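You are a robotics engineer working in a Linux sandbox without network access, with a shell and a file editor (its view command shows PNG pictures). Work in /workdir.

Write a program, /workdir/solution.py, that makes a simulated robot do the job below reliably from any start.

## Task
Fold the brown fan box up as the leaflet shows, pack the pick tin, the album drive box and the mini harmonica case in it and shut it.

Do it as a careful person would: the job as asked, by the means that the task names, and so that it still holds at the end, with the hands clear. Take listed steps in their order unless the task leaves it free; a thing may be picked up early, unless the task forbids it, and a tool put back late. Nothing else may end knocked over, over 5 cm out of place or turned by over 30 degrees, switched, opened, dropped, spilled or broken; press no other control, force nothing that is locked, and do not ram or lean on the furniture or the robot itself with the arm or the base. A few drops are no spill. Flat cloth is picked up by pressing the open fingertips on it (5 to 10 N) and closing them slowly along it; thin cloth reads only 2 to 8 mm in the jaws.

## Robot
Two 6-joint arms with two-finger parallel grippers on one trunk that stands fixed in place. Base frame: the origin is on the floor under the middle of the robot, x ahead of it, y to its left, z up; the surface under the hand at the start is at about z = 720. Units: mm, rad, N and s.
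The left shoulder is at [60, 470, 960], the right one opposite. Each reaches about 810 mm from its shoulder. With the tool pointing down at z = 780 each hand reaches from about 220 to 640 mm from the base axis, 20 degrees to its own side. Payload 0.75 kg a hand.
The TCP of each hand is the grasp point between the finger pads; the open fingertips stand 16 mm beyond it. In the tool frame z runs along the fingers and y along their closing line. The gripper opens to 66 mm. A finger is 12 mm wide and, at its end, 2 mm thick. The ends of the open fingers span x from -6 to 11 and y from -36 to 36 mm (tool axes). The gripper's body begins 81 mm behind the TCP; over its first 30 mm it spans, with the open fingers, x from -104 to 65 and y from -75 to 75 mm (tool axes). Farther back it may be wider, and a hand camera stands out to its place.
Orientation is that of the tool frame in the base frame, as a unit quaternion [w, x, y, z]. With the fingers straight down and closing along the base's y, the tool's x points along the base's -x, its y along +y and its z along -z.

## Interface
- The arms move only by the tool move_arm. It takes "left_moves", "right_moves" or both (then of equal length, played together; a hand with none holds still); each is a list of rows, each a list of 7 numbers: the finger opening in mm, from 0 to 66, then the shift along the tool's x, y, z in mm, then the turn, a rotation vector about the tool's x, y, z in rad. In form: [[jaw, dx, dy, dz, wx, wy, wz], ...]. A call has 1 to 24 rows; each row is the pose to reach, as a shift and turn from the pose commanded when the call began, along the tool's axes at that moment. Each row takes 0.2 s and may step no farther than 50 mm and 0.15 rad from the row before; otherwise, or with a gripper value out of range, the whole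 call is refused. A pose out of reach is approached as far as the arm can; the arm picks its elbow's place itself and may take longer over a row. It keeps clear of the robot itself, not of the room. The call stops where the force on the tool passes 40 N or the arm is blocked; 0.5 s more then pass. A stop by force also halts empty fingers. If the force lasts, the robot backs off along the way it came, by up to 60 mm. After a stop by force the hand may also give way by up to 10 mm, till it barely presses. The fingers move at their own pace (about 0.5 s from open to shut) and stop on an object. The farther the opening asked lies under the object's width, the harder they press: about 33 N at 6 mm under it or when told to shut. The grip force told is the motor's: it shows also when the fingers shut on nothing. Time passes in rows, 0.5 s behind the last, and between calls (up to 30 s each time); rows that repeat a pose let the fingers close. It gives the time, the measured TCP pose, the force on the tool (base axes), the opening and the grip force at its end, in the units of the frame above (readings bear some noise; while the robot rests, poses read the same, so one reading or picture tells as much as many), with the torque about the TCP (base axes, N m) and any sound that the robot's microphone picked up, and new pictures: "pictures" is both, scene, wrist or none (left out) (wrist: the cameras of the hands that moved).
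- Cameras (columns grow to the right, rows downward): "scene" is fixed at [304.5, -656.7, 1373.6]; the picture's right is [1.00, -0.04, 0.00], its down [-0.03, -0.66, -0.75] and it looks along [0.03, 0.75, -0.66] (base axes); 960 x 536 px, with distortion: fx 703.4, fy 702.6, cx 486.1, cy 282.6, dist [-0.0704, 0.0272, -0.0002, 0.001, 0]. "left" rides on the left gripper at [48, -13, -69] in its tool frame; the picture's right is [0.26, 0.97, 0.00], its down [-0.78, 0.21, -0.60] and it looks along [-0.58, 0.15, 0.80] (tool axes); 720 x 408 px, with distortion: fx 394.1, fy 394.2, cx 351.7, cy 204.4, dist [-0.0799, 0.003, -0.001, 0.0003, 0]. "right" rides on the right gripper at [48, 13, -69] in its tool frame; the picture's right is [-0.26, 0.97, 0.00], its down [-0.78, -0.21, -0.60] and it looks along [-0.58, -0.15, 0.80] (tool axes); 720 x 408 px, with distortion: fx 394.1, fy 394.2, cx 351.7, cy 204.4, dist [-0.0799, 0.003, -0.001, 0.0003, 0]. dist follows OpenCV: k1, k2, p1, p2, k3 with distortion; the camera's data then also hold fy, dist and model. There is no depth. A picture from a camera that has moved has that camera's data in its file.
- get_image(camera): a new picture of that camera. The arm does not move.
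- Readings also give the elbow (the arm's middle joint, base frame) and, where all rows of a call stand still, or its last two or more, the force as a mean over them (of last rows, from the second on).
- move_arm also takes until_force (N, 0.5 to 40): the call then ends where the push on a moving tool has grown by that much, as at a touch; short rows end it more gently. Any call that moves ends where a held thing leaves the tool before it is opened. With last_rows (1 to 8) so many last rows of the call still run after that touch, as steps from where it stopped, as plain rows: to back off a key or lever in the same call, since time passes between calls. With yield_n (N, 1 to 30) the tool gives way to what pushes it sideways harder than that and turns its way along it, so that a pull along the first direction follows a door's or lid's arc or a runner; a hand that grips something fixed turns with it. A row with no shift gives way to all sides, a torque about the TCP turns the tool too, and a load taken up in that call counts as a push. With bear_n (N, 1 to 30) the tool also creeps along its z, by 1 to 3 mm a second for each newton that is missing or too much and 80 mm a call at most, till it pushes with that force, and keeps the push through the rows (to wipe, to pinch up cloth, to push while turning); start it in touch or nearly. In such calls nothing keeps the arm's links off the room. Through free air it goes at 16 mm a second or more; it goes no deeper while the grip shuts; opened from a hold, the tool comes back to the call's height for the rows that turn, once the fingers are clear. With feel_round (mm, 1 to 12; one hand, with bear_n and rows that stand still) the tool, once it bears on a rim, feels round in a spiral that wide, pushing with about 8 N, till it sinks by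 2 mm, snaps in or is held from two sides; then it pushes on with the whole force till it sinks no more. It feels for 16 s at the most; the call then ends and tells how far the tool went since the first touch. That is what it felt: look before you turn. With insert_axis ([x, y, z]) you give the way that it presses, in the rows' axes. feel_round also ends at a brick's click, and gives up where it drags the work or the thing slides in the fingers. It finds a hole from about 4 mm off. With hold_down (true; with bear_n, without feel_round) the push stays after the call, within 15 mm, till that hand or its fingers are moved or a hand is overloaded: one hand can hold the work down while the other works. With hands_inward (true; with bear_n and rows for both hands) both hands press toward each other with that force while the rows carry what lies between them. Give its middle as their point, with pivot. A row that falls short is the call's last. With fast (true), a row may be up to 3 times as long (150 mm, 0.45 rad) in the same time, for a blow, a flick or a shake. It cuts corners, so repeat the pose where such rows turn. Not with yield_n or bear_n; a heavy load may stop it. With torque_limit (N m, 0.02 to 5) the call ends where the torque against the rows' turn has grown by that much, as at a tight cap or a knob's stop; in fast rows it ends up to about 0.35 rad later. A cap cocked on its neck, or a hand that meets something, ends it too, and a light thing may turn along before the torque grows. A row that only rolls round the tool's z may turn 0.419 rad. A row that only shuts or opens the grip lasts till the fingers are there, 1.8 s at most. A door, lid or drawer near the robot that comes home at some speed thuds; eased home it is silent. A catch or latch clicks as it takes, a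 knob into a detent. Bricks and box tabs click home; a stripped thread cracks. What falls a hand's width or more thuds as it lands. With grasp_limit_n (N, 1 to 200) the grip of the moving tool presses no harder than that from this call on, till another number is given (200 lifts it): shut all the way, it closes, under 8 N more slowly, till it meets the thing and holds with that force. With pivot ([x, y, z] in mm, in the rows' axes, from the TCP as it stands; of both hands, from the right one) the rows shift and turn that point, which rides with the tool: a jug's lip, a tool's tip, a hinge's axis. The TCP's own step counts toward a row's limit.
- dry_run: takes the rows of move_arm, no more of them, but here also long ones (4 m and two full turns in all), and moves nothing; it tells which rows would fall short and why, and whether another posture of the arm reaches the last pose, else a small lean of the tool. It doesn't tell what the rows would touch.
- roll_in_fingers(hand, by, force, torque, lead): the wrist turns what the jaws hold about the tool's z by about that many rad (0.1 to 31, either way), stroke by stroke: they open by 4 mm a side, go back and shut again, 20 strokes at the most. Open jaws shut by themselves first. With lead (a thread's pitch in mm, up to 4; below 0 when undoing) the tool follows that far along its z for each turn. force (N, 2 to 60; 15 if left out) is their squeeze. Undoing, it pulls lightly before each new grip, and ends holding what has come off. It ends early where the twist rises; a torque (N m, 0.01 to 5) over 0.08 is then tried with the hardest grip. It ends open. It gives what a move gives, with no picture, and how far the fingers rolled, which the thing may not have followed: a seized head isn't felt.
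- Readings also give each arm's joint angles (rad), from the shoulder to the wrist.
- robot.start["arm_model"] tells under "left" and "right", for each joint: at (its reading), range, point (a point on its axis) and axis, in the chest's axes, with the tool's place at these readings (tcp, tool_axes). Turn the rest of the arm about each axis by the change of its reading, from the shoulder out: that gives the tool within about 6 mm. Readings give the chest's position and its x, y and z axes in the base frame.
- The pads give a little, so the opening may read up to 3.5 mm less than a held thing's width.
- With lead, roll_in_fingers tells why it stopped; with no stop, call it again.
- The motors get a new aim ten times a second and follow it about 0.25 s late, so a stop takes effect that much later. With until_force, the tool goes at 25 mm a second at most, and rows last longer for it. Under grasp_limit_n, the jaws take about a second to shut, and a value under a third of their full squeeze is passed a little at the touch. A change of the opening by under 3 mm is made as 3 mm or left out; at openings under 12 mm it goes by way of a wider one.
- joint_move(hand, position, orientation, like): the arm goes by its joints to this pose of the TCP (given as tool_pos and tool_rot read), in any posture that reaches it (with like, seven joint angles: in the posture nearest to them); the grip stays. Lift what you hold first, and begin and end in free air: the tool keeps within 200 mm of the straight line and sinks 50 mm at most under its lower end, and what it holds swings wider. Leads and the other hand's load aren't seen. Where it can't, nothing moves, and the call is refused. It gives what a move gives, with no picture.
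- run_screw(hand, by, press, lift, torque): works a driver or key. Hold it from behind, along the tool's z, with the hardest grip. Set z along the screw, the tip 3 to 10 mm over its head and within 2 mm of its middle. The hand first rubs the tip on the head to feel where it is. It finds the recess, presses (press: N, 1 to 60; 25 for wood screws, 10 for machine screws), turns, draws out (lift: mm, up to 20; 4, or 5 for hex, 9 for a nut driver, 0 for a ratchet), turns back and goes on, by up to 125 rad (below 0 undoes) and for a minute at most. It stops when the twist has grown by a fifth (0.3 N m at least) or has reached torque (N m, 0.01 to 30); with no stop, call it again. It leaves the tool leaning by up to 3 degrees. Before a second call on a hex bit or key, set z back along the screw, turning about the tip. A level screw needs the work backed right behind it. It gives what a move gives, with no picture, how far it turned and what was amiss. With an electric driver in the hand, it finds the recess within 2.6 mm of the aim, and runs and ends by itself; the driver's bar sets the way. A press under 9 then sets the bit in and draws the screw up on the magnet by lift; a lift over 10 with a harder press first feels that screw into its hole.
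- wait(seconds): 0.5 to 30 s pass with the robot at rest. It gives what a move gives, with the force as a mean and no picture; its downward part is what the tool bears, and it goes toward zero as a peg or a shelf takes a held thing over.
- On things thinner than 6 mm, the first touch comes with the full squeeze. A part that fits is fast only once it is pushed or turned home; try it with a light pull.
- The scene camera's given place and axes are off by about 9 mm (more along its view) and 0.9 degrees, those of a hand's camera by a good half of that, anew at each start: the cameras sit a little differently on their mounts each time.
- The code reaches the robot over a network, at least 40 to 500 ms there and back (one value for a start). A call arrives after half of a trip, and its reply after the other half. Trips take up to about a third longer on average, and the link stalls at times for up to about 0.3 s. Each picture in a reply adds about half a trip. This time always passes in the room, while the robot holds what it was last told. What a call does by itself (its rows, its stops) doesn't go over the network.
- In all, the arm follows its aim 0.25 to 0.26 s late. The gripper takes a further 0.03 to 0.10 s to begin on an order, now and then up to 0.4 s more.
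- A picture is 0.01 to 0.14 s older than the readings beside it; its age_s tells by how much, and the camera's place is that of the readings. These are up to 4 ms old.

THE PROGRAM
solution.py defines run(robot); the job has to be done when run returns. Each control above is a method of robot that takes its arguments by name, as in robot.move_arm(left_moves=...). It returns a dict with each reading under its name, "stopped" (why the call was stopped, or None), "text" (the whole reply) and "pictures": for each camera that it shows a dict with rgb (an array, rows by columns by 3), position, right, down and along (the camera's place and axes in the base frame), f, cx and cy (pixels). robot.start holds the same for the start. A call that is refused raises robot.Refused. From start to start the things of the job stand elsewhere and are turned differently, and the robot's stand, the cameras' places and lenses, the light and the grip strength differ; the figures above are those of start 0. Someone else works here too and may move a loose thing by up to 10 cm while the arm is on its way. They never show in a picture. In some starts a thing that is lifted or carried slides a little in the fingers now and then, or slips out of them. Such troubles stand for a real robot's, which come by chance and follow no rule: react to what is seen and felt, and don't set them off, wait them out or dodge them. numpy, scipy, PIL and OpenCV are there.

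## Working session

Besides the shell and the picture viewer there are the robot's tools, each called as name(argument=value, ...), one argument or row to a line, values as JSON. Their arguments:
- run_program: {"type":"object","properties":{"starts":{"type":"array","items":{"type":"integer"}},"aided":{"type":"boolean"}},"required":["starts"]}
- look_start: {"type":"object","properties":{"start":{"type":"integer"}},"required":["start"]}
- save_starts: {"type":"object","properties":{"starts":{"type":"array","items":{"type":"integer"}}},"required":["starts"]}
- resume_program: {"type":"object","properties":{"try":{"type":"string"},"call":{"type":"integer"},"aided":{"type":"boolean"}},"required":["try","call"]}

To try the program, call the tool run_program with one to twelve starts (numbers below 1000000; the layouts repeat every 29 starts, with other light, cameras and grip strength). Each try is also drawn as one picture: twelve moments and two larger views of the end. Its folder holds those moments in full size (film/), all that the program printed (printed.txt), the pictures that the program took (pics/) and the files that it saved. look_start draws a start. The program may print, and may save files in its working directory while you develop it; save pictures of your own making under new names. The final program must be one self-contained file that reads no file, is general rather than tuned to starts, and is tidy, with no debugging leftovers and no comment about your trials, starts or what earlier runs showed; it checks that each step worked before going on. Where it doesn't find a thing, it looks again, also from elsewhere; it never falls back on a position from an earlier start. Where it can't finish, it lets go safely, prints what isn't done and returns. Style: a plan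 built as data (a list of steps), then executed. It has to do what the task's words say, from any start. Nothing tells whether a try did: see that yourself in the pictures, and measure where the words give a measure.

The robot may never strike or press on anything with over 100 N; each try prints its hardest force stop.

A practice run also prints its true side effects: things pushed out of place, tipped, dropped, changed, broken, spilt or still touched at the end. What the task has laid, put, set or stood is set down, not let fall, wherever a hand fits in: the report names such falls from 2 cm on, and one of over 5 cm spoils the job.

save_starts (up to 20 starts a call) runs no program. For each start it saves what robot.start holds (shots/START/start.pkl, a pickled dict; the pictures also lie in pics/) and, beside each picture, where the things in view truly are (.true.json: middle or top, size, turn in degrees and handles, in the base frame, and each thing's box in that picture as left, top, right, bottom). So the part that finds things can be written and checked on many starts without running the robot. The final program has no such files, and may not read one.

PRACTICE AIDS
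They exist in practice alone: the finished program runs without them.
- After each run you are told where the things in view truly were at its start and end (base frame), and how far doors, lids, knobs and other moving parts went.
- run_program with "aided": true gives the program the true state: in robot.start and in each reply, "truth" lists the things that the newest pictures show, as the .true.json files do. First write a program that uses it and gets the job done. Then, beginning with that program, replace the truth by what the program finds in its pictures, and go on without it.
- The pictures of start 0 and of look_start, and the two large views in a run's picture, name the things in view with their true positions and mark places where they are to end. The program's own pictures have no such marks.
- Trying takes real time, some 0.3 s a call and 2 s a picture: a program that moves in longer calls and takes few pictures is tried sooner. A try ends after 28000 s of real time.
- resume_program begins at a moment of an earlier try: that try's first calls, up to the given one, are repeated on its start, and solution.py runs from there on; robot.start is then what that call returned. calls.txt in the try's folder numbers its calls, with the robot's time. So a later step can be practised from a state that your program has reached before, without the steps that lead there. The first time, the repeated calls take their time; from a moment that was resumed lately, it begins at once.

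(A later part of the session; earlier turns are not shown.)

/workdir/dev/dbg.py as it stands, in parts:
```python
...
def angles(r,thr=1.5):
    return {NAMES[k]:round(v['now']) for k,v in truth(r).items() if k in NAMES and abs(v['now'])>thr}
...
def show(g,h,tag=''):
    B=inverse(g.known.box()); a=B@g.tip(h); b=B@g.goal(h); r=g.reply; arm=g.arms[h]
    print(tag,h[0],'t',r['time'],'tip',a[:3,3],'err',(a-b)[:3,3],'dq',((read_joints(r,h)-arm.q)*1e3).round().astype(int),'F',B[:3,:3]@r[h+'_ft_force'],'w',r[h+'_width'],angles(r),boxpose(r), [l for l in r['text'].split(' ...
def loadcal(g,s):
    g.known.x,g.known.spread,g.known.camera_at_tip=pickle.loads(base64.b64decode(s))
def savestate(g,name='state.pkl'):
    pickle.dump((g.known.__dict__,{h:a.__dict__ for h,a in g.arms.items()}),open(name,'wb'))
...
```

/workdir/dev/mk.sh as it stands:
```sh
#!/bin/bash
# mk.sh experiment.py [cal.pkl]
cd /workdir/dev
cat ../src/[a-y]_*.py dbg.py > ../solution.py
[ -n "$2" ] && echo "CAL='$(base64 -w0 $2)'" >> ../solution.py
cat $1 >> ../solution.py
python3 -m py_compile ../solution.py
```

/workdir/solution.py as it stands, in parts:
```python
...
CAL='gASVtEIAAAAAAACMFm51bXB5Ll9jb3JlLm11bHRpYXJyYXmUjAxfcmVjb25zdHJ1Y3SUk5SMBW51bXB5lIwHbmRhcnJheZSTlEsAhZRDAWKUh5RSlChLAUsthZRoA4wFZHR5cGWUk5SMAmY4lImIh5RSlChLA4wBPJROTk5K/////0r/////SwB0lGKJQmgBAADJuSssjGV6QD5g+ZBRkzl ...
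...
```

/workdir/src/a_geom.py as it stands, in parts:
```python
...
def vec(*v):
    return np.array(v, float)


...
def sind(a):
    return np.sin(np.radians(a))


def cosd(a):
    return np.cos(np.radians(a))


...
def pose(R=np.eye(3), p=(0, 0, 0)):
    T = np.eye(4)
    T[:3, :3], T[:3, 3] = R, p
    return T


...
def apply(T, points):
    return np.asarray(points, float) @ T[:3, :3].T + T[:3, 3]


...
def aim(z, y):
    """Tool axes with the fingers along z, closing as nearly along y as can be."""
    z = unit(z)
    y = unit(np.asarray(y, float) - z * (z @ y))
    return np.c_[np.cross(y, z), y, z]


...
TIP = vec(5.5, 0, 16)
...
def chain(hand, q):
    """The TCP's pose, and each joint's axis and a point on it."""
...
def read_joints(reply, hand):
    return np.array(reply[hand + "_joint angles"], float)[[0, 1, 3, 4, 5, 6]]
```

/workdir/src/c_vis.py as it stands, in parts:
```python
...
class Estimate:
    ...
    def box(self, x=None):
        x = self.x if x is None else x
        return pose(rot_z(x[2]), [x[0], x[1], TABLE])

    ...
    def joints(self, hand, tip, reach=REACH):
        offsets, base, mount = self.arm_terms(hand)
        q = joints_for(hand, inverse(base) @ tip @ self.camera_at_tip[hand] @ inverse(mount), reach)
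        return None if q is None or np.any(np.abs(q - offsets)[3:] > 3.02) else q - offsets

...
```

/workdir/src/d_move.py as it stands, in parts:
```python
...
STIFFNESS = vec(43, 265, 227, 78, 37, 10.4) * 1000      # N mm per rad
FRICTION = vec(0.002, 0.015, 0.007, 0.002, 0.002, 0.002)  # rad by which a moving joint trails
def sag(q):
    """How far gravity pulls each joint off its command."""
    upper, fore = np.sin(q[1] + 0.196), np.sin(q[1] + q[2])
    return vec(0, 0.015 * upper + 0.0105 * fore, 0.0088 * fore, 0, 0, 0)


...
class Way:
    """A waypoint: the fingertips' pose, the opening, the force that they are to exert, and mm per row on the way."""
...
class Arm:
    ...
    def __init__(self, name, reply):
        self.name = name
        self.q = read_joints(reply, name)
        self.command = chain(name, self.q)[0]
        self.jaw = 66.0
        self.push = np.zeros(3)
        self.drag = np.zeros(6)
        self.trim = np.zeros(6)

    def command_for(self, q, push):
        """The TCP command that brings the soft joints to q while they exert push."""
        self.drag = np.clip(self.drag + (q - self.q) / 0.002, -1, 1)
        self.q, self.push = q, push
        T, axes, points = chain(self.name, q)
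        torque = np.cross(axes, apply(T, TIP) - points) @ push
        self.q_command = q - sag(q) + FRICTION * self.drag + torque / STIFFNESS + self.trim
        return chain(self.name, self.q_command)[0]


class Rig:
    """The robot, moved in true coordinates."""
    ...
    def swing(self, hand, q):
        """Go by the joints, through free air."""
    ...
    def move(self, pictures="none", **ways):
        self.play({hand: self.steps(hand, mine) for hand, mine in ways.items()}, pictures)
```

View /tmp/m.png

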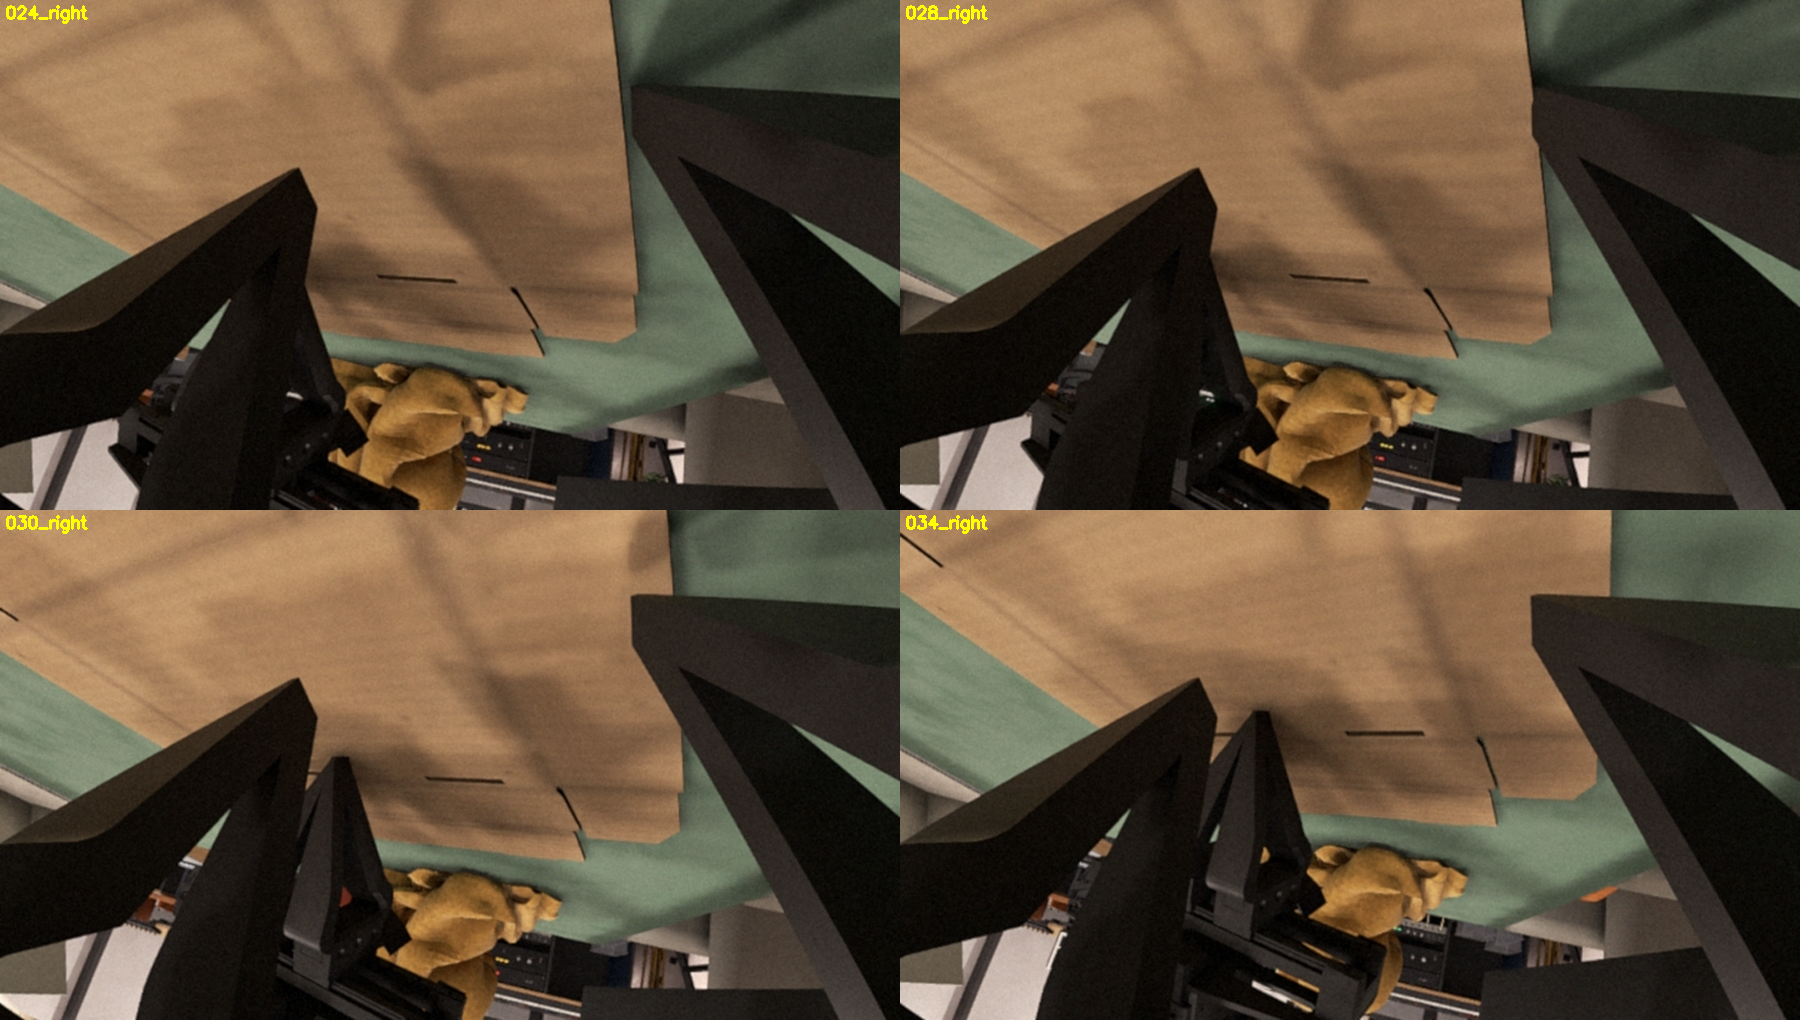

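```bash
cd /workdir/dev; python3 - <<'E'
s=open('../src/d_move.py').read()
s=s.replace("""        self.drag = np.clip(self.drag + (q - self.q) / 0.002, -1, 1)
        self.q, self.push = q, push
        T, axes, points = chain(self.name, q)
        torque = np.cross(axes, apply(T, TIP) - points) @ push
        self.q_command = q - sag(q) + FRICTION * self.drag + torque / STIFFNESS + self.trim
""","""        T, axes, points = chain(self.name, q)
        loaded = q + np.cross(axes, apply(T, TIP) - points) @ push / STIFFNESS
        self.drag = np.clip(self.drag + (loaded - self.loaded) / 0.003, -1, 1)
        self.q, self.loaded, self.push = q, loaded, push
        self.q_command = loaded - sag(q) + FRICTION * self.drag + self.trim
""")
s=s.replace("self.q = read_joints(reply, name)\n","self.q = self.loaded = read_joints(reply, name)\n")
open('../src/d_move.py','w').write(s)
E
cat > e5.py <<'E'
def run(robot):
    g=Rig(robot); loadcal(g,CAL); B=g.known.box()
    def P(p,R,off=(0,0,0)): return B@pose(R,vec(*p)-R@vec(*off))
    RL=aim([0.2,0.7,-1],[-1,0,0])
    g.swing('left',g.known.joints('left',P((20,-45,120),RL)))
    g.move(left=[Way(P((20,-45,12),RL),0),Way(P((20,-45,4),RL),0,pace=4),Way(P((20,-45,4),RL),0,(0,0,-10)),Way(P((20,-45,4),RL),0,(0,0,-20))]); show(g,'left')
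    o=(0,33,0); first=True; X=B[:3,0]
    for t,f in ((15,4),(35,4),(50,4),(15,8),(50,8)):
        print('=== tilt',t,'force',f)
        RR=aim([-sind(t),0,-cosd(t)],[-1,0,0]); o=(0,-33,0)
        if first: g.swing('right',g.known.joints('right',P((150,20,120),RR,o))); g.reply=robot.get_image(camera='right')
        first=False
        g.move(right=[Way(P((142,20,20),RR,o),66),Way(P((139,20,4),RR,o),66,pace=5),Way(P((139,20,0),RR,o),66,(0,0,-1),pace=2)]); show(g,'right')
        for ff in (f/2,f,f+2):
            g.move(right=[Way(P((134,20,0),RR,o),66,-X*ff+(0,0,-1),pace=2)]); show(g,'right',ff)
        for a in (2,4,6,9,13,20,30):
            d=vec(cosd(a),0,sind(a)); g.move(right=[Way(P(vec(86.5,20,0)+48*d,RR,o),66,-B[:3,:3]@d*f,1)]); show(g,'right',a)
            if a>=9 and not angles(g.reply): break
        if angles(g.reply): break
    g.reply=robot.get_image(camera='right'); savestate(g)
E
./mk.sh e5.py cal12.pkl
```

```text
(no output)
```

run_program(
  starts=[12],
  aided=true,
)

```text
start 12: the program crashed; ended at 21 s after 13 calls; force stops 0; side effects: fan box is still touched; picture: runs/007_start12/film.png
truly, at the start (base frame, mm): brown fan box middle [422.0, 25.0, 721.0], turned -159.0 degrees; pick tin middle [321.0, -351.0, 732.0], turned -93.0 degrees; brown fan box inside top [422.0, 24.0, 723.0], turned -159.0 degrees; album drive box middle [395.0, -350.0, 733.0], turned -89.0 degrees; mini harmonica case middle [465.0, -349.0, 734.0], turned -85.0 degrees; merchandise tray middle [393.0, -350.0, 725.0], turned -89.0 degrees; folded tour t-shirt middle [431.0, -541.0, 772.0], turned -90.0 degrees; folded tour t-shirt middle [427.0, -539.0, 751.0], turned -89.0 degrees; folded tour t-shirt middle [427.0, -545.0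, 730.0], turned -91.0 degrees; brown fan box right side middle [318.0, -15.0, 721.0], turned to 0.0 degrees (shut 90.0, open 0.0); brown fan box right front ear middle [284.0, 74.0, 721.0], turned to -0.0 degrees (shut 90.0, open 0.0); brown fan box right lid wing middle [395.0, -183.0, 721.0], turned to 0.0 degrees (shut 90.0, open 0.0); brown fan box right back ear middle [352.0, -101.0, 721.0], turned to 0.0 degrees (shut 90.0, open 0.0); brown fan box front wall middle [388.0, 112.0, 721.0], turned to -0.0 degrees (shut 90.0, open 0.0); brown fan box wall top middle [378.0, 138.0, 721.0], turned to -0.0 degrees (shut 90.0, open 0.0); brown fan box back wall middle [455.0, -62.0, 721.0], turned to -0.0 degrees (shut 90.0, open 0.0)
truly, at the end (base frame, mm): brown fan box middle [423.0, 25.0, 721.0], turned -159.0 degrees; pick tin middle [321.0, -351.0, 732.0], turned -93.0 degrees; brown fan box inside top [423.0, 24.0, 723.0], turned -159.0 degrees; album drive box middle [395.0, -350.0, 733.0], turned -89.0 degrees; mini harmonica case middle [465.0, -349.0, 734.0], turned -85.0 degrees; brown fan box front wall middle [389.0, 112.0, 721.0], turned to 0.0 degrees (shut 90.0, open 0.0); brown fan box right side middle [320.0, -15.0, 722.0], turned to 0.6 degrees (shut 90.0, open 0.0); brown fan box right back ear middle [354.0, -102.0, 722.0], turned to 0.0 degrees (shut 90.0, open 0.0); brown fan box wall top middle [379.0, 137.0, 722.0], turned to -0.0 degrees (shut 90.0, open 0.0); brown fan box inner wall middle [369.0, 163.0, 722.0], turned to -0.0 degrees (shut 90.0, open 0.0); brown fan box right front ear middle [285.0, 73.0, 722.0], turned to 0.0 degrees (shut 90.0, open 0.0); brown fan box back wall middle [457.0, -62.0, 721.0], turned to 0.0 degrees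 (shut 90.0, open 0.0); brown fan box left front ear middle [491.0, 154.0, 722.0], turned to 0.0 degrees (shut 90.0, open 0.0); brown fan box left side middle [526.0, 66.0, 721.0], turned to 0.0 degrees (shut 90.0, open 0.0); brown fan box right lid wing middle [397.0, -183.0, 721.0], turned to 0.0 degrees (shut 90.0, open 0.0); brown fan box lid middle [489.0, -144.0, 722.0], turned to -0.0 degrees (shut 90.0, open 0.0)
truly, parts that move: brown fan box right side turns from 90 (shut) to 0 (open) degrees: 0 at the start, 0 to 6 on the way, 0.6 at the end; brown fan box right front ear turns from 90 (shut) to 0 (open) degrees: -0 at the start, -0 to -0 on the way, 0 at the end; brown fan box right lid wing turns from 90 (shut) to 0 (open) degrees: 0 at the start, 0 to 0 on the way, 0 at the end; brown fan box right back ear turns from 90 (shut) to 0 (open) degrees: 0 at the start, 0 to 0 on the way, 0 at the end; brown fan box front wall turns from 90 (shut) to 0 (open) degrees: -0 at the start, -0 to -0 on the way, 0 at the end; brown fan box wall top turns from 90 (shut) to 0 (open) degrees: -0 at the start, -0 to -0 on the way, -0 at the end; brown fan box back wall turns from 90 (shut) to 0 (open) degrees: -0 at the start, -0 to -0 on the way, 0 at the end; brown fan box inner wall turns from 90 (shut) to 0 (open) degrees: 0 at the start, 0 to 0 on the way, -0 at the end
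 l t 5.0 tip [ 20.  -44.3   4.1] err [0.  0.7 0.1] dq [  4  -2   3  11 -11 -14] F [-0.8  0.1 30.1] w 0.0 {} ([422.0, 25.0, 721.0], -159.0, 0) []
=== tilt 15 force 4
 r t 10.9 tip [108.5  19.8   8.8] err [ 1.3 -0.2  0.3] dq [ 2 -2  2  1  2 -3] F [8.5 6.2 6.7] w 65.9 {} ([422.0, 25.0, 721.0], -159.0, 0) []
2.0 r t 12.2 tip [103.2  18.8   9.3] err [ 1.1 -1.2  0.7] dq [ 2 -2  1  5  1 -3] F [11.2  6.   9.3] w 65.9 {} ([422.0, 25.0, 721.0], -159.0, 0) []
4 r t 13.2 tip [100.9  18.9   9.3] err [-1.3 -1.1  0.8] dq [-1  0 -2  3 -4 -1] F [9.5 3.8 2.9] w 65.9 {} ([422.0, 25.0, 721.0], -159.0, 0) []
6 r t 14.1 tip [101.1  18.7   9.3] err [-1.1 -1.3  0.7] dq [-1  0 -2  5 -4 -3] F [12.7  3.4  0.3] w 65.9 {} ([422.0, 25.0, 721.0], -159.0, 0) []
2 r t 15.3 tip [100.7  18.7   9.2] err [-1.9 -1.3 -1. ] dq [-2  5 -4  1 -9  4] F [-0.8 -4.3 -5.9] w 65.9 {} ([423.0, 25.0, 721.0], -159.0, 0) []
4 r t 16.4 tip [101.   18.9   9.7] err [-1.5 -1.1 -2.2] dq [ -1   6  -2  -1 -13   6] F [-1.9 -5.2 -6.7] w 65.9 {} ([423.0, 25.0, 721.0], -159.0, 0) []
6 r t 17.6 tip [100.6  18.6  12.1] err [-1.8 -1.4 -1.4] dq [ -1   5  -1  -1 -13   6] F [-2.9 -6.8 -6.5] w 65.9 {'side+': 3} ([423.0, 25.0, 721.0], -159.0, 0) []
9 r t 18.9 tip [100.8  19.1  14. ] err [-1.2 -0.9 -2. ] dq [ -1   5   1  -3 -15   7] F [-2.6 -6.1 -6.9] w 65.9 {'side+': 6} ([423.0, 25.0, 721.0], -159.0, 0) []
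13 r t 20.4 tip [91.7 30.3 18.8] err [-9.6 10.3 -0.5] dq [-27   2   1  -7 -12   5] F [-0.3  0.8 -5.5] w 65.9 {} ([423.0, 25.0, 721.0], -159.0, 0) []
=== tilt 35 force 4
Traceback (most recent call last):
  File "solution.py", line 576, in run
    g.move(right=[Way(P((142,20,20),RR,o),66),Way(P((139,20,4),RR,o),66,pace=5),Way(P((139,20,0),RR,o),66,(0,0,-1),pace=2)]); show(g,'right')
    ~~~~~~^^^^^^^^^^^^^^^^^^^^^^^^^^^^^^^^^^^^^^^^^^^^^^^^^^^^^^^^^^^^^^^^^^^^^^^^^^^^^^^^^^^^^^^^^^^^^^^^^^^^^^^^^^^^^^^^^^
  File "solution.py", line 541, in move
    self.play({hand: self.steps(hand, mine) for hand, mine in ways.items()}, pictures)
                     ~~~~~~~~~~^^^^^^^^^^^^
  File "solution.py", line 508, in steps
    raise Failed(f"the {hand} hand cannot reach {np.round(way.tip[:3, 3])}")
<run_path>.Failed: the right hand cannot reach [322. -35. 759.]
```

```bash
cd /workdir/runs; cat $(ls -d * | tail -1)/printed.txt | head -n -15
```

```text
 l t 5.0 tip [ 20.  -44.3   4.1] err [0.  0.7 0.1] dq [  4  -2   3  11 -11 -14] F [-0.8  0.1 30.1] w 0.0 {} ([422.0, 25.0, 721.0], -159.0, 0) []
=== tilt 15 force 4
 r t 10.9 tip [108.5  19.8   8.8] err [ 1.3 -0.2  0.3] dq [ 2 -2  2  1  2 -3] F [8.5 6.2 6.7] w 65.9 {} ([422.0, 25.0, 721.0], -159.0, 0) []
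2.0 r t 12.2 tip [103.2  18.8   9.3] err [ 1.1 -1.2  0.7] dq [ 2 -2  1  5  1 -3] F [11.2  6.   9.3] w 65.9 {} ([422.0, 25.0, 721.0], -159.0, 0) []
4 r t 13.2 tip [100.9  18.9   9.3] err [-1.3 -1.1  0.8] dq [-1  0 -2  3 -4 -1] F [9.5 3.8 2.9] w 65.9 {} ([422.0, 25.0, 721.0], -159.0, 0) []
6 r t 14.1 tip [101.1  18.7   9.3] err [-1.1 -1.3  0.7] dq [-1  0 -2  5 -4 -3] F [12.7  3.4  0.3] w 65.9 {} ([422.0, 25.0, 721.0], -159.0, 0) []
2 r t 15.3 tip [100.7  18.7   9.2] err [-1.9 -1.3 -1. ] dq [-2  5 -4  1 -9  4] F [-0.8 -4.3 -5.9] w 65.9 {} ([423.0, 25.0, 721.0], -159.0, 0) []
4 r t 16.4 tip [101.   18.9   9.7] err [-1.5 -1.1 -2.2] dq [ -1   6  -2  -1 -13   6] F [-1.9 -5.2 -6.7] w 65.9 {} ([423.0, 25.0, 721.0], -159.0, 0) []
6 r t 17.6 tip [100.6  18.6  12.1] err [-1.8 -1.4 -1.4] dq [ -1   5  -1  -1 -13   6] F [-2.9 -6.8 -6.5] w 65.9 {'side+': 3} ([423.0, 25.0, 721.0], -159.0, 0) []
9 r t 18.9 tip [100.8  19.1  14. ] err [-1.2 -0.9 -2. ] dq [ -1   5   1  -3 -15   7] F [-2.6 -6.1 -6.9] w 65.9 {'side+': 6} ([423.0, 25.0, 721.0], -159.0, 0) []
13 r t 20.4 tip [91.7 30.3 18.8] err [-9.6 10.3 -0.5] dq [-27   2   1  -7 -12   5] F [-0.3  0.8 -5.5] w 65.9 {} ([423.0, 25.0, 721.0], -159.0, 0) []
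```

```bash
cd /workdir/dev; cat > e6.py <<'E'
def run(robot):
    g=Rig(robot); loadcal(g,CAL); B=g.known.box(); RB=B[:3,:3]
    def P(p,R,off=(0,0,0)): return B@pose(R,vec(*p)-R@vec(*off))
    RL=aim([0.3,0.8,-1],[-1,0,0]); H=P((0,-20,4),RL)
    g.swing('left',g.known.joints('left',P((0,-20,120),RL)))
    g.move(left=[Way(P((0,-20,12),RL),0),Way(H,0,pace=4),Way(H,0,(0,0,-10)),Way(H,0,(0,0,-20))]); show(g,'left')
    X=B[:3,0]; Y=0
    t=8; RR=aim([-sind(t),0,-cosd(t)],[-1,0,0]); o=(0,-33,0)
    g.swing('right',g.known.joints('right',P((150,Y,120),RR,o))); g.reply=robot.get_image(camera='right')
    for f in (8,12):
        g.move(right=[Way(P((142,Y,20),RR,o),66),Way(P((139,Y,4),RR,o),66,pace=5),Way(P((139,Y,0),RR,o),66,(0,0,-1),pace=2)]); show(g,'right')
        g.move(right=[Way(P((134,Y,0),RR,o),66,-X*f*u+(0,0,-1),pace=3) for u in(.3,.6,1,1)],left=[Way(H,0,X*f*u*.6+(0,0,-20)) for u in(0,.3,.6,1,1)]); show(g,'right',f)
        for aa in ((5,10,15,20),(26,32,38,45)):
            ds=[vec(cosd(a),0,sind(a)) for a in aa]
            g.move(right=[Way(P(vec(86.5,Y,0)+48*d,RR,o),66,-RB@d*f,8) for d in ds]); show(g,'right',aa[-1])
        d=ds[-1]
        g.move(right=[Way(P(vec(86.5,Y,0)+r*d,RR,o),66,-RB@d*u,8) for r,u in((48,f/2),(48,0),(62,0))],left=[Way(H,0,(0,0,-20))]); show(g,'right','off')
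        if angles(g.reply).get('side+',0)>7: break
    g.reply=robot.wait(seconds=5); show(g,'right','wait')
    RC=aim([-sind(20),-0.15,-cosd(20)],[-1,0,0]); Y=15
    g.move(right=[Way(P((150,Y,50),RC),0),Way(P((150,Y,4),RC),0)])
    for top in (60,90,110,130,150,170):
        def arc(a): return P(vec(86.5,Y,1)+38*vec(cosd(a),0,sind(a))+3*vec(sind(a),0,-cosd(a)),RC)
        g.move(right=[Way(P((145,Y,4),RC),0),Way(P((125,Y,4),RC),0,pace=8)]+[Way(arc(a),pace=10) for a in range(20,top+1,10)]); show(g,'right',top)
        g.move(right=[Way(arc(a),pace=10) for a in range(top,10,-20)]+[Way(P((150,Y,10),RC),0)]); show(g,'right','back')
        g.reply=robot.wait(seconds=4); show(g,'right','wait')
    g.reply=robot.get_image(camera='right'); savestate(g)
E
./mk.sh e6.py cal12.pkl
```

```text
(no output)
```

run_program(
  starts=[12],
  aided=true,
)

```text
start 12: the program ran to its end; ended at 104 s after 35 calls; force stops 0; side effects: fan box is still touched; picture: runs/008_start12/film.png
truly, at the start (base frame, mm): brown fan box middle [422.0, 25.0, 721.0], turned -159.0 degrees; pick tin middle [321.0, -351.0, 732.0], turned -93.0 degrees; brown fan box inside top [422.0, 24.0, 723.0], turned -159.0 degrees; album drive box middle [395.0, -350.0, 733.0], turned -89.0 degrees; mini harmonica case middle [465.0, -349.0, 734.0], turned -85.0 degrees; merchandise tray middle [393.0, -350.0, 725.0], turned -89.0 degrees; folded tour t-shirt middle [431.0, -541.0, 772.0], turned -90.0 degrees; folded tour t-shirt middle [427.0, -539.0, 751.0], turned -89.0 degrees; folded tour t-shirt middle [427.0, -545.0, 730.0], turned -91.0 degrees; brown fan box right side middle [318.0, -15.0, 721.0], turned to 0.0 degrees (shut 90.0, open 0.0); brown fan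 box right front ear middle [284.0, 74.0, 721.0], turned to -0.0 degrees (shut 90.0, open 0.0); brown fan box right lid wing middle [395.0, -183.0, 721.0], turned to 0.0 degrees (shut 90.0, open 0.0); brown fan box right back ear middle [352.0, -101.0, 721.0], turned to 0.0 degrees (shut 90.0, open 0.0); brown fan box front wall middle [388.0, 112.0, 721.0], turned to -0.0 degrees (shut 90.0, open 0.0); brown fan box wall top middle [378.0, 138.0, 721.0], turned to -0.0 degrees (shut 90.0, open 0.0); brown fan box back wall middle [455.0, -62.0, 721.0], turned to -0.0 degrees (shut 90.0, open 0.0)
truly, at the end (base frame, mm): brown fan box middle [427.0, 27.0, 721.0], turned -159.0 degrees; pick tin middle [321.0, -351.0, 732.0], turned -93.0 degrees; brown fan box inside top [428.0, 25.0, 723.0], turned -159.0 degrees; album drive box middle [395.0, -350.0, 733.0], turned -89.0 degrees; mini harmonica case middle [465.0, -349.0, 734.0], turned -85.0 degrees; brown fan box front wall middle [394.0, 114.0, 722.0], turned to 0.0 degrees (shut 90.0, open 0.0); brown fan box right side middle [342.0, -6.0, 745.0], turned to 78.6 degrees (shut 90.0, open 0.0); brown fan box wall top middle [384.0, 140.0, 722.0], turned to -0.0 degrees (shut 90.0, open 0.0); brown fan box right back ear middle [368.0, -94.0, 743.0], turned to -16.1 degrees (shut 90.0, open 0.0); brown fan box left side middle [531.0, 67.0, 722.0], turned to 0.1 degrees (shut 90.0, open 0.0); brown fan box right front ear middle [301.0, 79.0, 743.0], turned to -16.1 degrees (shut 90.0, open 0.0); brown fan box inner wall middle [375.0, 165.0, 722.0], turned to -0.0 degrees (shut 90.0, open 0.0); brown fan box back wall middle [461.0, -60.0, 722.0], turned to 0.1 degrees (shut 90.0, open 0.0); brown fan box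 left front ear middle [497.0, 155.0, 722.0], turned to 0.0 degrees (shut 90.0, open 0.0); brown fan box left back ear middle [564.0, -20.0, 722.0], turned to 0.1 degrees (shut 90.0, open 0.0); brown fan box right lid wing middle [400.0, -181.0, 722.0], turned to 0.0 degrees (shut 90.0, open 0.0)
truly, parts that move: brown fan box right side turns from 90 (shut) to 0 (open) degrees: 0 at the start, 0 to 146 on the way, 78.6 at the end; brown fan box right front ear turns from 90 (shut) to 0 (open) degrees: -0 at the start, -22.4 to -0 on the way, -16.1 at the end; brown fan box right lid wing turns from 90 (shut) to 0 (open) degrees: 0 at the start, 0 to 0 on the way, 0 at the end; brown fan box right back ear turns from 90 (shut) to 0 (open) degrees: 0 at the start, -22.4 to 0 on the way, -16.1 at the end; brown fan box front wall turns from 90 (shut) to 0 (open) degrees: -0 at the start, -0 to -0 on the way, 0 at the end; brown fan box wall top turns from 90 (shut) to 0 (open) degrees: -0 at the start, -0 to -0 on the way, -0 at the end; brown fan box back wall turns from 90 (shut) to 0 (open) degrees: -0 at the start, -0 to 0.2 on the way, 0.1 at the end; brown fan box left side turns from 90 (shut) to 0 (open) degrees: 0 at the start, 0 to 0.1 on the way, 0.1 at the end
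6.4 tip [95.  13.7 36.4] err [ 5.5 -1.3 -2.6] dq [ 10   0  10 -10   0  15] F [10.6  6.2  3.5] w 0.0 {'side+': 79} ([424.0, 25.0, 721.0], -158.0, 0) []
back r t 49.0 tip [150.   14.9   9.1] err [ 0.  -0.1 -0.9] dq [ -1   3  -3  15   2 -12] F [-6.  -4.4 -5.6] w 0.0 {'side+': 39} ([424.0, 25.0, 721.0], -158.0, 0) []
wait r t 53.7 tip [150.1  15.1  10.4] err [0.1 0.1 0.4] dq [ 0 -1  0  5  2 -3] F [-5.7 -4.4 -4.1] w 0.0 {'side+': 39} ([424.0, 25.0, 721.0], -158.0, 0) []
110 r t 57.3 tip [83.1 11.7 35.2] err [ 6.7 -3.3 -2.6] dq [14  0 10 -8  0 11] F [10.5  5.4  3.1] w 0.0 {'side+': 94} ([424.0, 25.0, 721.0], -158.0, 0) []
back r t 60.2 tip [150.1  14.5   9.4] err [ 0.1 -0.5 -0.6] dq [ 2  3 -5  5  7 -1] F [-5.7 -3.8 -5.2] w 0.0 {'side+': 47} ([424.0, 25.0, 721.0], -158.0, 0) []
wait r t 64.9 tip [150.4  14.7  10.5] err [ 0.4 -0.3  0.5] dq [ 2 -1 -1  1  5 -1] F [-5.2 -3.8 -4.4] w 0.0 {'side+': 47} ([425.0, 25.0, 721.0], -158.0, 0) []
130 r t 68.9 tip [69.6 11.  31. ] err [ 5.2 -4.  -1. ] dq [11 -2  7  0 -2  0] F [8.4 5.4 5. ] w 0.0 {'side+': 118} ([425.0, 25.0, 721.0], -158.0, 0) []
back r t 72.3 tip [150.1  15.1  10.5] err [0.1 0.1 0.5] dq [-1 -2  2  8 -2 -8] F [-5.3 -5.3 -5.2] w 0.0 {'side+': 60} ([425.0, 25.0, 721.0], -159.0, 0) []
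wait r t 77.1 tip [150.9  16.   10.5] err [0.9 1.  0.5] dq [-1 -4  6  6 -2 -5] F [-5.  -4.3 -5.1] w 0.0 {'side+': 60} ([425.0, 25.0, 721.0], -159.0, 0) []
150 r t 81.5 tip [60.1 10.6 25. ] err [ 5.  -4.4  2.4] dq [11 -8  6  6  5  0] F [13.3  7.5  9.3] w 0.0 {'side+': 138, 'back ear+': -4, 'front ear+': -4} ([425.0, 25.0, 721.0], -159.0, 0) []
back r t 85.2 tip [149.7  15.    9.9] err [-0.3  0.  -0.1] dq [ -1   1  -3  13   4 -10] F [-5.4 -5.9 -4.6] w 0.0 {'side+': 71} ([425.0, 25.0, 721.0], -159.0, 0) []
wait r t 90.0 tip [150.7  15.9  10.2] err [0.7 0.9 0.2] dq [ 0 -2  2  5  4 -5] F [-4.4 -3.3 -4.5] w 0.0 {'side+': 71} ([425.0, 25.0, 721.0], -159.0, 0) []
170 r t 94.7 tip [53.6  9.9 20.5] err [ 4.  -5.1 10. ] dq [ 13 -24   6  -1  17   6] F [20.8 11.9 23. ] w 0.0 {'side+': 146, 'back ear+': -22, 'front ear+': -22} ([427.0, 27.0, 721.0], -159.0, 0) []
back r t 98.9 tip [150.4  15.9  10.2] err [0.4 0.9 0.2] dq [ -1  -1  -1  15   7 -12] F [-5.7 -5.5 -5.3] w 0.0 {'side+': 79, 'back ear+': -16, 'front ear+': -16} ([427.0, 27.0, 721.0], -159.0, 0) []
wait r t 103.6 tip [150.3  15.8  11.1] err [0.3 0.8 1.1] dq [-1 -4  2 10  4 -8] F [-4.4 -4.  -3.9] w 0.0 {'side+': 79, 'back ear+': -16, 'front ear+': -16} ([427.0, 27.0, 721.0], -159.0, 0) []
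```

```bash
cd /workdir/runs; cat $(ls -d * | tail -1)/printed.txt | head -n -15
```

```text
 l t 5.1 tip [  0.  -19.5   4.6] err [0.  0.5 0.6] dq [ 2 -3  3  2 -7  1] F [ 1.7 -6.1 33.4] w 0.0 {} ([422.0, 25.0, 721.0], -159.0, 0) []
 r t 11.0 tip [106.7  -0.8   4.6] err [ 0.4 -0.8  0. ] dq [ 2  0 -1  0  0 -1] F [8.9 6.3 6. ] w 65.9 {} ([422.0, 25.0, 721.0], -159.0, 0) []
8 r t 12.8 tip [100.1   0.5   4.8] err [-1.3  0.5  0.2] dq [-3 -1  2  2 -7 -3] F [16.4  1.9  0.6] w 66.1 {} ([422.0, 25.0, 721.0], -159.0, 0) []
20 r t 14.3 tip [99.4  0.7 13. ] err [ 0.5  0.7 -8. ] dq [ -3  13   4   6 -19   0] F [ 8.2 -2.6 -7. ] w 65.9 {'side+': 11} ([422.0, 25.0, 721.0], -159.0, 0) []
45 r t 15.9 tip [95.7 -0.6 24.9] err [  7.9  -0.6 -13.6] dq [  6  18  15  11 -17  -2] F [12.9  1.  -2.7] w 65.9 {'side+': 25} ([422.0, 25.0, 721.0], -159.0, 0) []
off r t 17.4 tip [96.5 -0.9 48.1] err [-1.2 -0.9 -0.3] dq [-1  4 -6  3  0  1] F [-8.4 -6.1 -5. ] w 65.9 {'side+': 6} ([422.0, 25.0, 721.0], -159.0, 0) []
 r t 19.8 tip [106.2  -0.2   5.4] err [-0.1 -0.2  0.8] dq [ 0 -2  0  2  0  0] F [7.1 5.2 4.5] w 65.9 {'side+': 6} ([422.0, 25.0, 721.0], -159.0, 0) []
12 r t 21.5 tip [97.1  1.2  5.7] err [-4.2  1.2  1.1] dq [-10  -3   3   9 -16 -13] F [23.8  5.5  0.9] w 66.1 {'side+': 6} ([423.0, 26.0, 721.0], -159.0, 0) []
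20 r t 23.1 tip [96.2  0.9 14.5] err [-2.7  0.9 -6.5] dq [ -8   8  10   7 -36  -5] F [14.9 -1.7 -3.4] w 66.1 {'side+': 18} ([423.0, 26.0, 721.0], -159.0, 0) []
45 r t 24.6 tip [88.3  1.3 29.9] err [ 0.5  1.3 -8.7] dq [ -5  15   3  10 -15   1] F [16.4  2.8  3.9] w 65.9 {'side+': 39} ([423.0, 26.0, 721.0], -159.0, 0) []
off r t 26.4 tip [98.2  0.  47.3] err [ 0.6  0.  -1.2] dq [-1  1  3  5 -4 -1] F [-9.1 -6.6 -3.7] w 65.9 {'side+': 15} ([424.0, 25.0, 721.0], -158.0, 0) []
wait r t 32.1 tip [99.   0.7 47.5] err [ 1.4  0.7 -1. ] dq [-1 -2  8  5 -5 -1] F [-7.8 -5.7 -4.4] w 65.9 {'side+': 15} ([424.0, 25.0, 721.0], -158.0, 0) []
60 r t 36.4 tip [117.7  14.7  26.9] err [ 9.6 -0.3 -5.5] dq [12  2 12 10  8 -3] F [ 6.7  3.  -3.7] w 0.0 {'side+': 49} ([424.0, 25.0, 721.0], -158.0, 0) []
back r t 38.5 tip [149.8  14.1  10.3] err [-0.2 -0.9  0.3] dq [  0   1  -5  19   5 -17] F [-6.4 -5.6 -4.6] w 0.0 {'side+': 22} ([424.0, 25.0, 721.0], -158.0, 0) []
wait r t 43.3 tip [150.7  15.2  10.5] err [0.7 0.2 0.5] dq [  0  -2   0  15   5 -15] F [-4.6 -5.5 -4.6] w 0.0 {'side+': 22} ([424.0, 25.0, 721.0], -158.0, 0) []
```

```bash
cd /workdir; cat src/a_geom.py src/b_box.py
```

```text
import cv2
import numpy as np
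from scipy.spatial.transform import Rotation

HANDS = ("left", "right")
SIDE = {"left": -1, "right": 1}
TABLE = 720.0
EX, EY, EZ = np.eye(3)


class Failed(Exception):
    """A step could not be done."""


# ---------------------------------------------------------------- geometry

def vec(*v):
    return np.array(v, float)


def unit(v):
    return np.asarray(v, float) / np.linalg.norm(v)


def sind(a):
    return np.sin(np.radians(a))


def cosd(a):
    return np.cos(np.radians(a))


def turn(rotvec):
    return cv2.Rodrigues(np.asarray(rotvec, float))[0]


def turn_of(R):
    return Rotation.from_matrix(R).as_rotvec()


def rot_y(a):
    c, s = np.cos(a), np.sin(a)
    return np.array([[c, 0, s], [0, 1, 0], [-s, 0, c]])


def rot_z(a):
    c, s = np.cos(a), np.sin(a)
    return np.array([[c, -s, 0], [s, c, 0], [0, 0, 1]])


def pose(R=np.eye(3), p=(0, 0, 0)):
    T = np.eye(4)
    T[:3, :3], T[:3, 3] = R, p
    return T


def inverse(T):
    return pose(T[:3, :3].T, -T[:3, :3].T @ T[:3, 3])


def apply(T, points):
    return np.asarray(points, float) @ T[:3, :3].T + T[:3, 3]


def nudge(x):
    """The pose for a small turn x[:3] and shift x[3:]."""
    return pose(turn(x[:3]), x[3:6])


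def about(point, axis, degrees):
    R = turn(unit(axis) * np.radians(degrees))
    return pose(R, point - R @ point)


def aim(z, y):
    """Tool axes with the fingers along z, closing as nearly along y as can be."""
    z = unit(z)
    y = unit(np.asarray(y, float) - z * (z @ y))
    return np.c_[np.cross(y, z), y, z]


def between(A, B, u):
    R = A[:3, :3] @ turn(turn_of(A[:3, :3].T @ B[:3, :3]) * u)
    return pose(R, A[:3, 3] + (B[:3, 3] - A[:3, 3]) * u)


# -------------------------------------------------------------- kinematics

UPPER_ARM = vec(59.55, 0, 300)
FOREARM = 300.0
HAND = 199.7
REACH = 597.0
Q_LOW = vec(-3.0, -1.78, 0.06, -3.0, -1.8, -3.0)
Q_HIGH = vec(3.0, 1.2, 3.08, 3.0, 2.16, 3.0)
TIP = vec(5.5, 0, 16)


def shoulder(hand):
    return vec(60, -470 * SIDE[hand], 960)


def chain(hand, q):
    """The TCP's pose, and each joint's axis and a point on it."""
    s, S = SIDE[hand], shoulder(hand)
    R1 = rot_z(s * q[0])
    R2 = R1 @ rot_y(q[1])
    R3 = R2 @ rot_y(q[2])
    R4 = R3 @ rot_z(s * q[3])
    R = R4 @ rot_y(q[4]) @ rot_z(s * q[5])
    E = S + R2 @ UPPER_ARM
    W = E + R3[:, 2] * FOREARM
    axes = np.array([s * EZ, R1[:, 1], R1[:, 1], s * R3[:, 2], R4[:, 1], s * R[:, 2]])
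    return pose(R, W + R[:, 2] * HAND), axes, np.array([S, S, E, W, W, W])


def joints_for(hand, T, reach=REACH):
    """Elbow-up joint angles for a TCP pose; None where it is out of reach."""
    s = SIDE[hand]
    d = T[:3, 3] - T[:3, 2] * HAND - shoulder(hand)
    far, upper = np.linalg.norm(d), np.linalg.norm(UPPER_ARM)
    if not 170 < far < reach:
        return None
    heading, slope = np.arctan2(d[1], d[0]), np.arccos(d[2] / far)
    a = np.arccos((upper ** 2 + far ** 2 - FOREARM ** 2) / (2 * upper * far))
    b = np.arccos((FOREARM ** 2 + far ** 2 - upper ** 2) / (2 * FOREARM * far))
    q2 = slope - a - np.arctan2(UPPER_ARM[0], UPPER_ARM[2])
    M = (rot_z(heading) @ rot_y(slope + b)).T @ T[:3, :3]
    q = vec(s * heading, q2, slope + b - q2, s * np.arctan2(M[1, 2], M[0, 2]),
            np.arccos(np.clip(M[2, 2], -1, 1)), s * np.arctan2(M[2, 1], -M[2, 0]))
    return q if np.all(q > Q_LOW) and np.all(q < Q_HIGH) else None


def read_joints(reply, hand):
    return np.array(reply[hand + "_joint angles"], float)[[0, 1, 3, 4, 5, 6]]


# ----------------------------------------------------------------- the box
# Box frame: origin on the table under the middle of the floor, x to the box's right,
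# y toward the lid, z up. Panels are given as they lie in the flat blank.

CARD = 2.2


def mirrored(half):
    return half + [(-x, y) for x, y in half[::-1]]


def panel_table():
    """name: (parent, point on the crease, the crease's axis, outline)."""
    table = {
        "floor": (None, None, None, mirrored([(86.5, -69), (86.5, 69)])),
        "front": ("floor", (0, -69), -EX, mirrored([(87.2, -117), (87.2, -69)])),
        "top": ("front", (0, -117), -EX, mirrored([(83.4, -124), (83.4, -117)])),
        "inner": ("top", (0, -124), -EX, mirrored(
            [(29.5, -168.5), (31, -171.3), (63, -171.3), (64.3, -168.5), (81.2, -168.5), (83.4, -124)])),
        "back": ("floor", (0, 69), EX, mirrored([(86, 69), (86, 117)])),
        "lid": ("back", (0, 117), EX, mirrored([(82, 117), (82, 122.3), (83, 239.1), (83, 245.4)])),
        "flap": ("lid", (0, 245.4), EX, mirrored([(77.4, 245.4), (66, 285)])),
    }
    pairs = {
        "side": ("floor", (86.5, 0), -EY, [(86.5, -65.7), (134.5, -65.7), (134.5, 65.7), (86.5, 65.7)]),
        "front ear": ("side", (0, -65.7), -EX,
                      [(89.4, -124.3), (123.1, -124.3), (133, -104.3), (133, -65.7), (89.4, -65.7)]),
        "back ear": ("side", (0, 65.7), EX, [(89.4, 65.7), (133, 65.7), (133, 100.5), (123, 120), (89.4, 120)]),
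        "wing": ("lid", (82, 0), -EY, [(82, 122.3), (90, 124.3), (98, 129.7), (106, 138.6), (114, 150.6),
                                       (122.5, 166.3), (122.5, 223.1), (83, 239.1)]),
    }
    for s, mark in ((1, "+"), (-1, "-")):
        for name, (parent, (x, y), axis, outline) in pairs.items():
            table[name + mark] = (parent + mark if parent in pairs else parent, (s * x, y),
                                  axis * (1, s, 1), [(s * x, y) for x, y in outline[::s]])
    return table


PANELS = panel_table()
CREASES = [name for name in PANELS if name != "floor"]
SLOTS = [[(x, -64.2), (x, -60), (x + 37, -60), (x + 37, -64.2)] for x in (-65.6, 28.6)]


def panel_poses(angles):
    """Where each panel is in the box frame, for crease angles in degrees."""
    poses = {"floor": np.eye(4)}
    for name in CREASES:
        parent, point, axis, _ = PANELS[name]
        poses[name] = poses[parent] @ about(vec(*point, CARD / 2), axis, angles.get(name, 0.0))
    return poses


def edge_samples(step=3.0):
    """Points along the panels' outlines: panel, place, outward normal, and whether the edge is a cut one."""
    polygons = {name: np.array(p[3], np.float32) for name, p in PANELS.items()}
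    out = []
    for name, outline in [(n, p[3]) for n, p in PANELS.items()] + [("floor", slot) for slot in SLOTS]:
        corners = np.array(outline, float)
        for a, b in zip(corners, np.roll(corners, -1, 0)):
            length = np.linalg.norm(b - a)
            if length < 4.1:
                continue
            d = (b - a) / length
            normal, count = vec(d[1], -d[0]), max(1, int((length - 3) / step))
            for u in 1.5 + (length - 3) * (np.arange(count) + 0.5) / count:
                beyond = tuple(a + d * u + normal * 0.8)
                cut = all(cv2.pointPolygonTest(poly, beyond, False) < 0
                          for other, poly in polygons.items() if other != name)
                out.append((list(PANELS).index(name), *(a + d * u), *normal, cut))
    out = np.array(out)
    flat = np.zeros((len(out), 1))
    return out[:, 0].astype(int), np.c_[out[:, 1:3], flat], np.c_[out[:, 3:5], flat], out[:, 5] > 0


EDGE_PANEL, EDGE_POINT, EDGE_NORMAL, EDGE_CUT = edge_samples()
```

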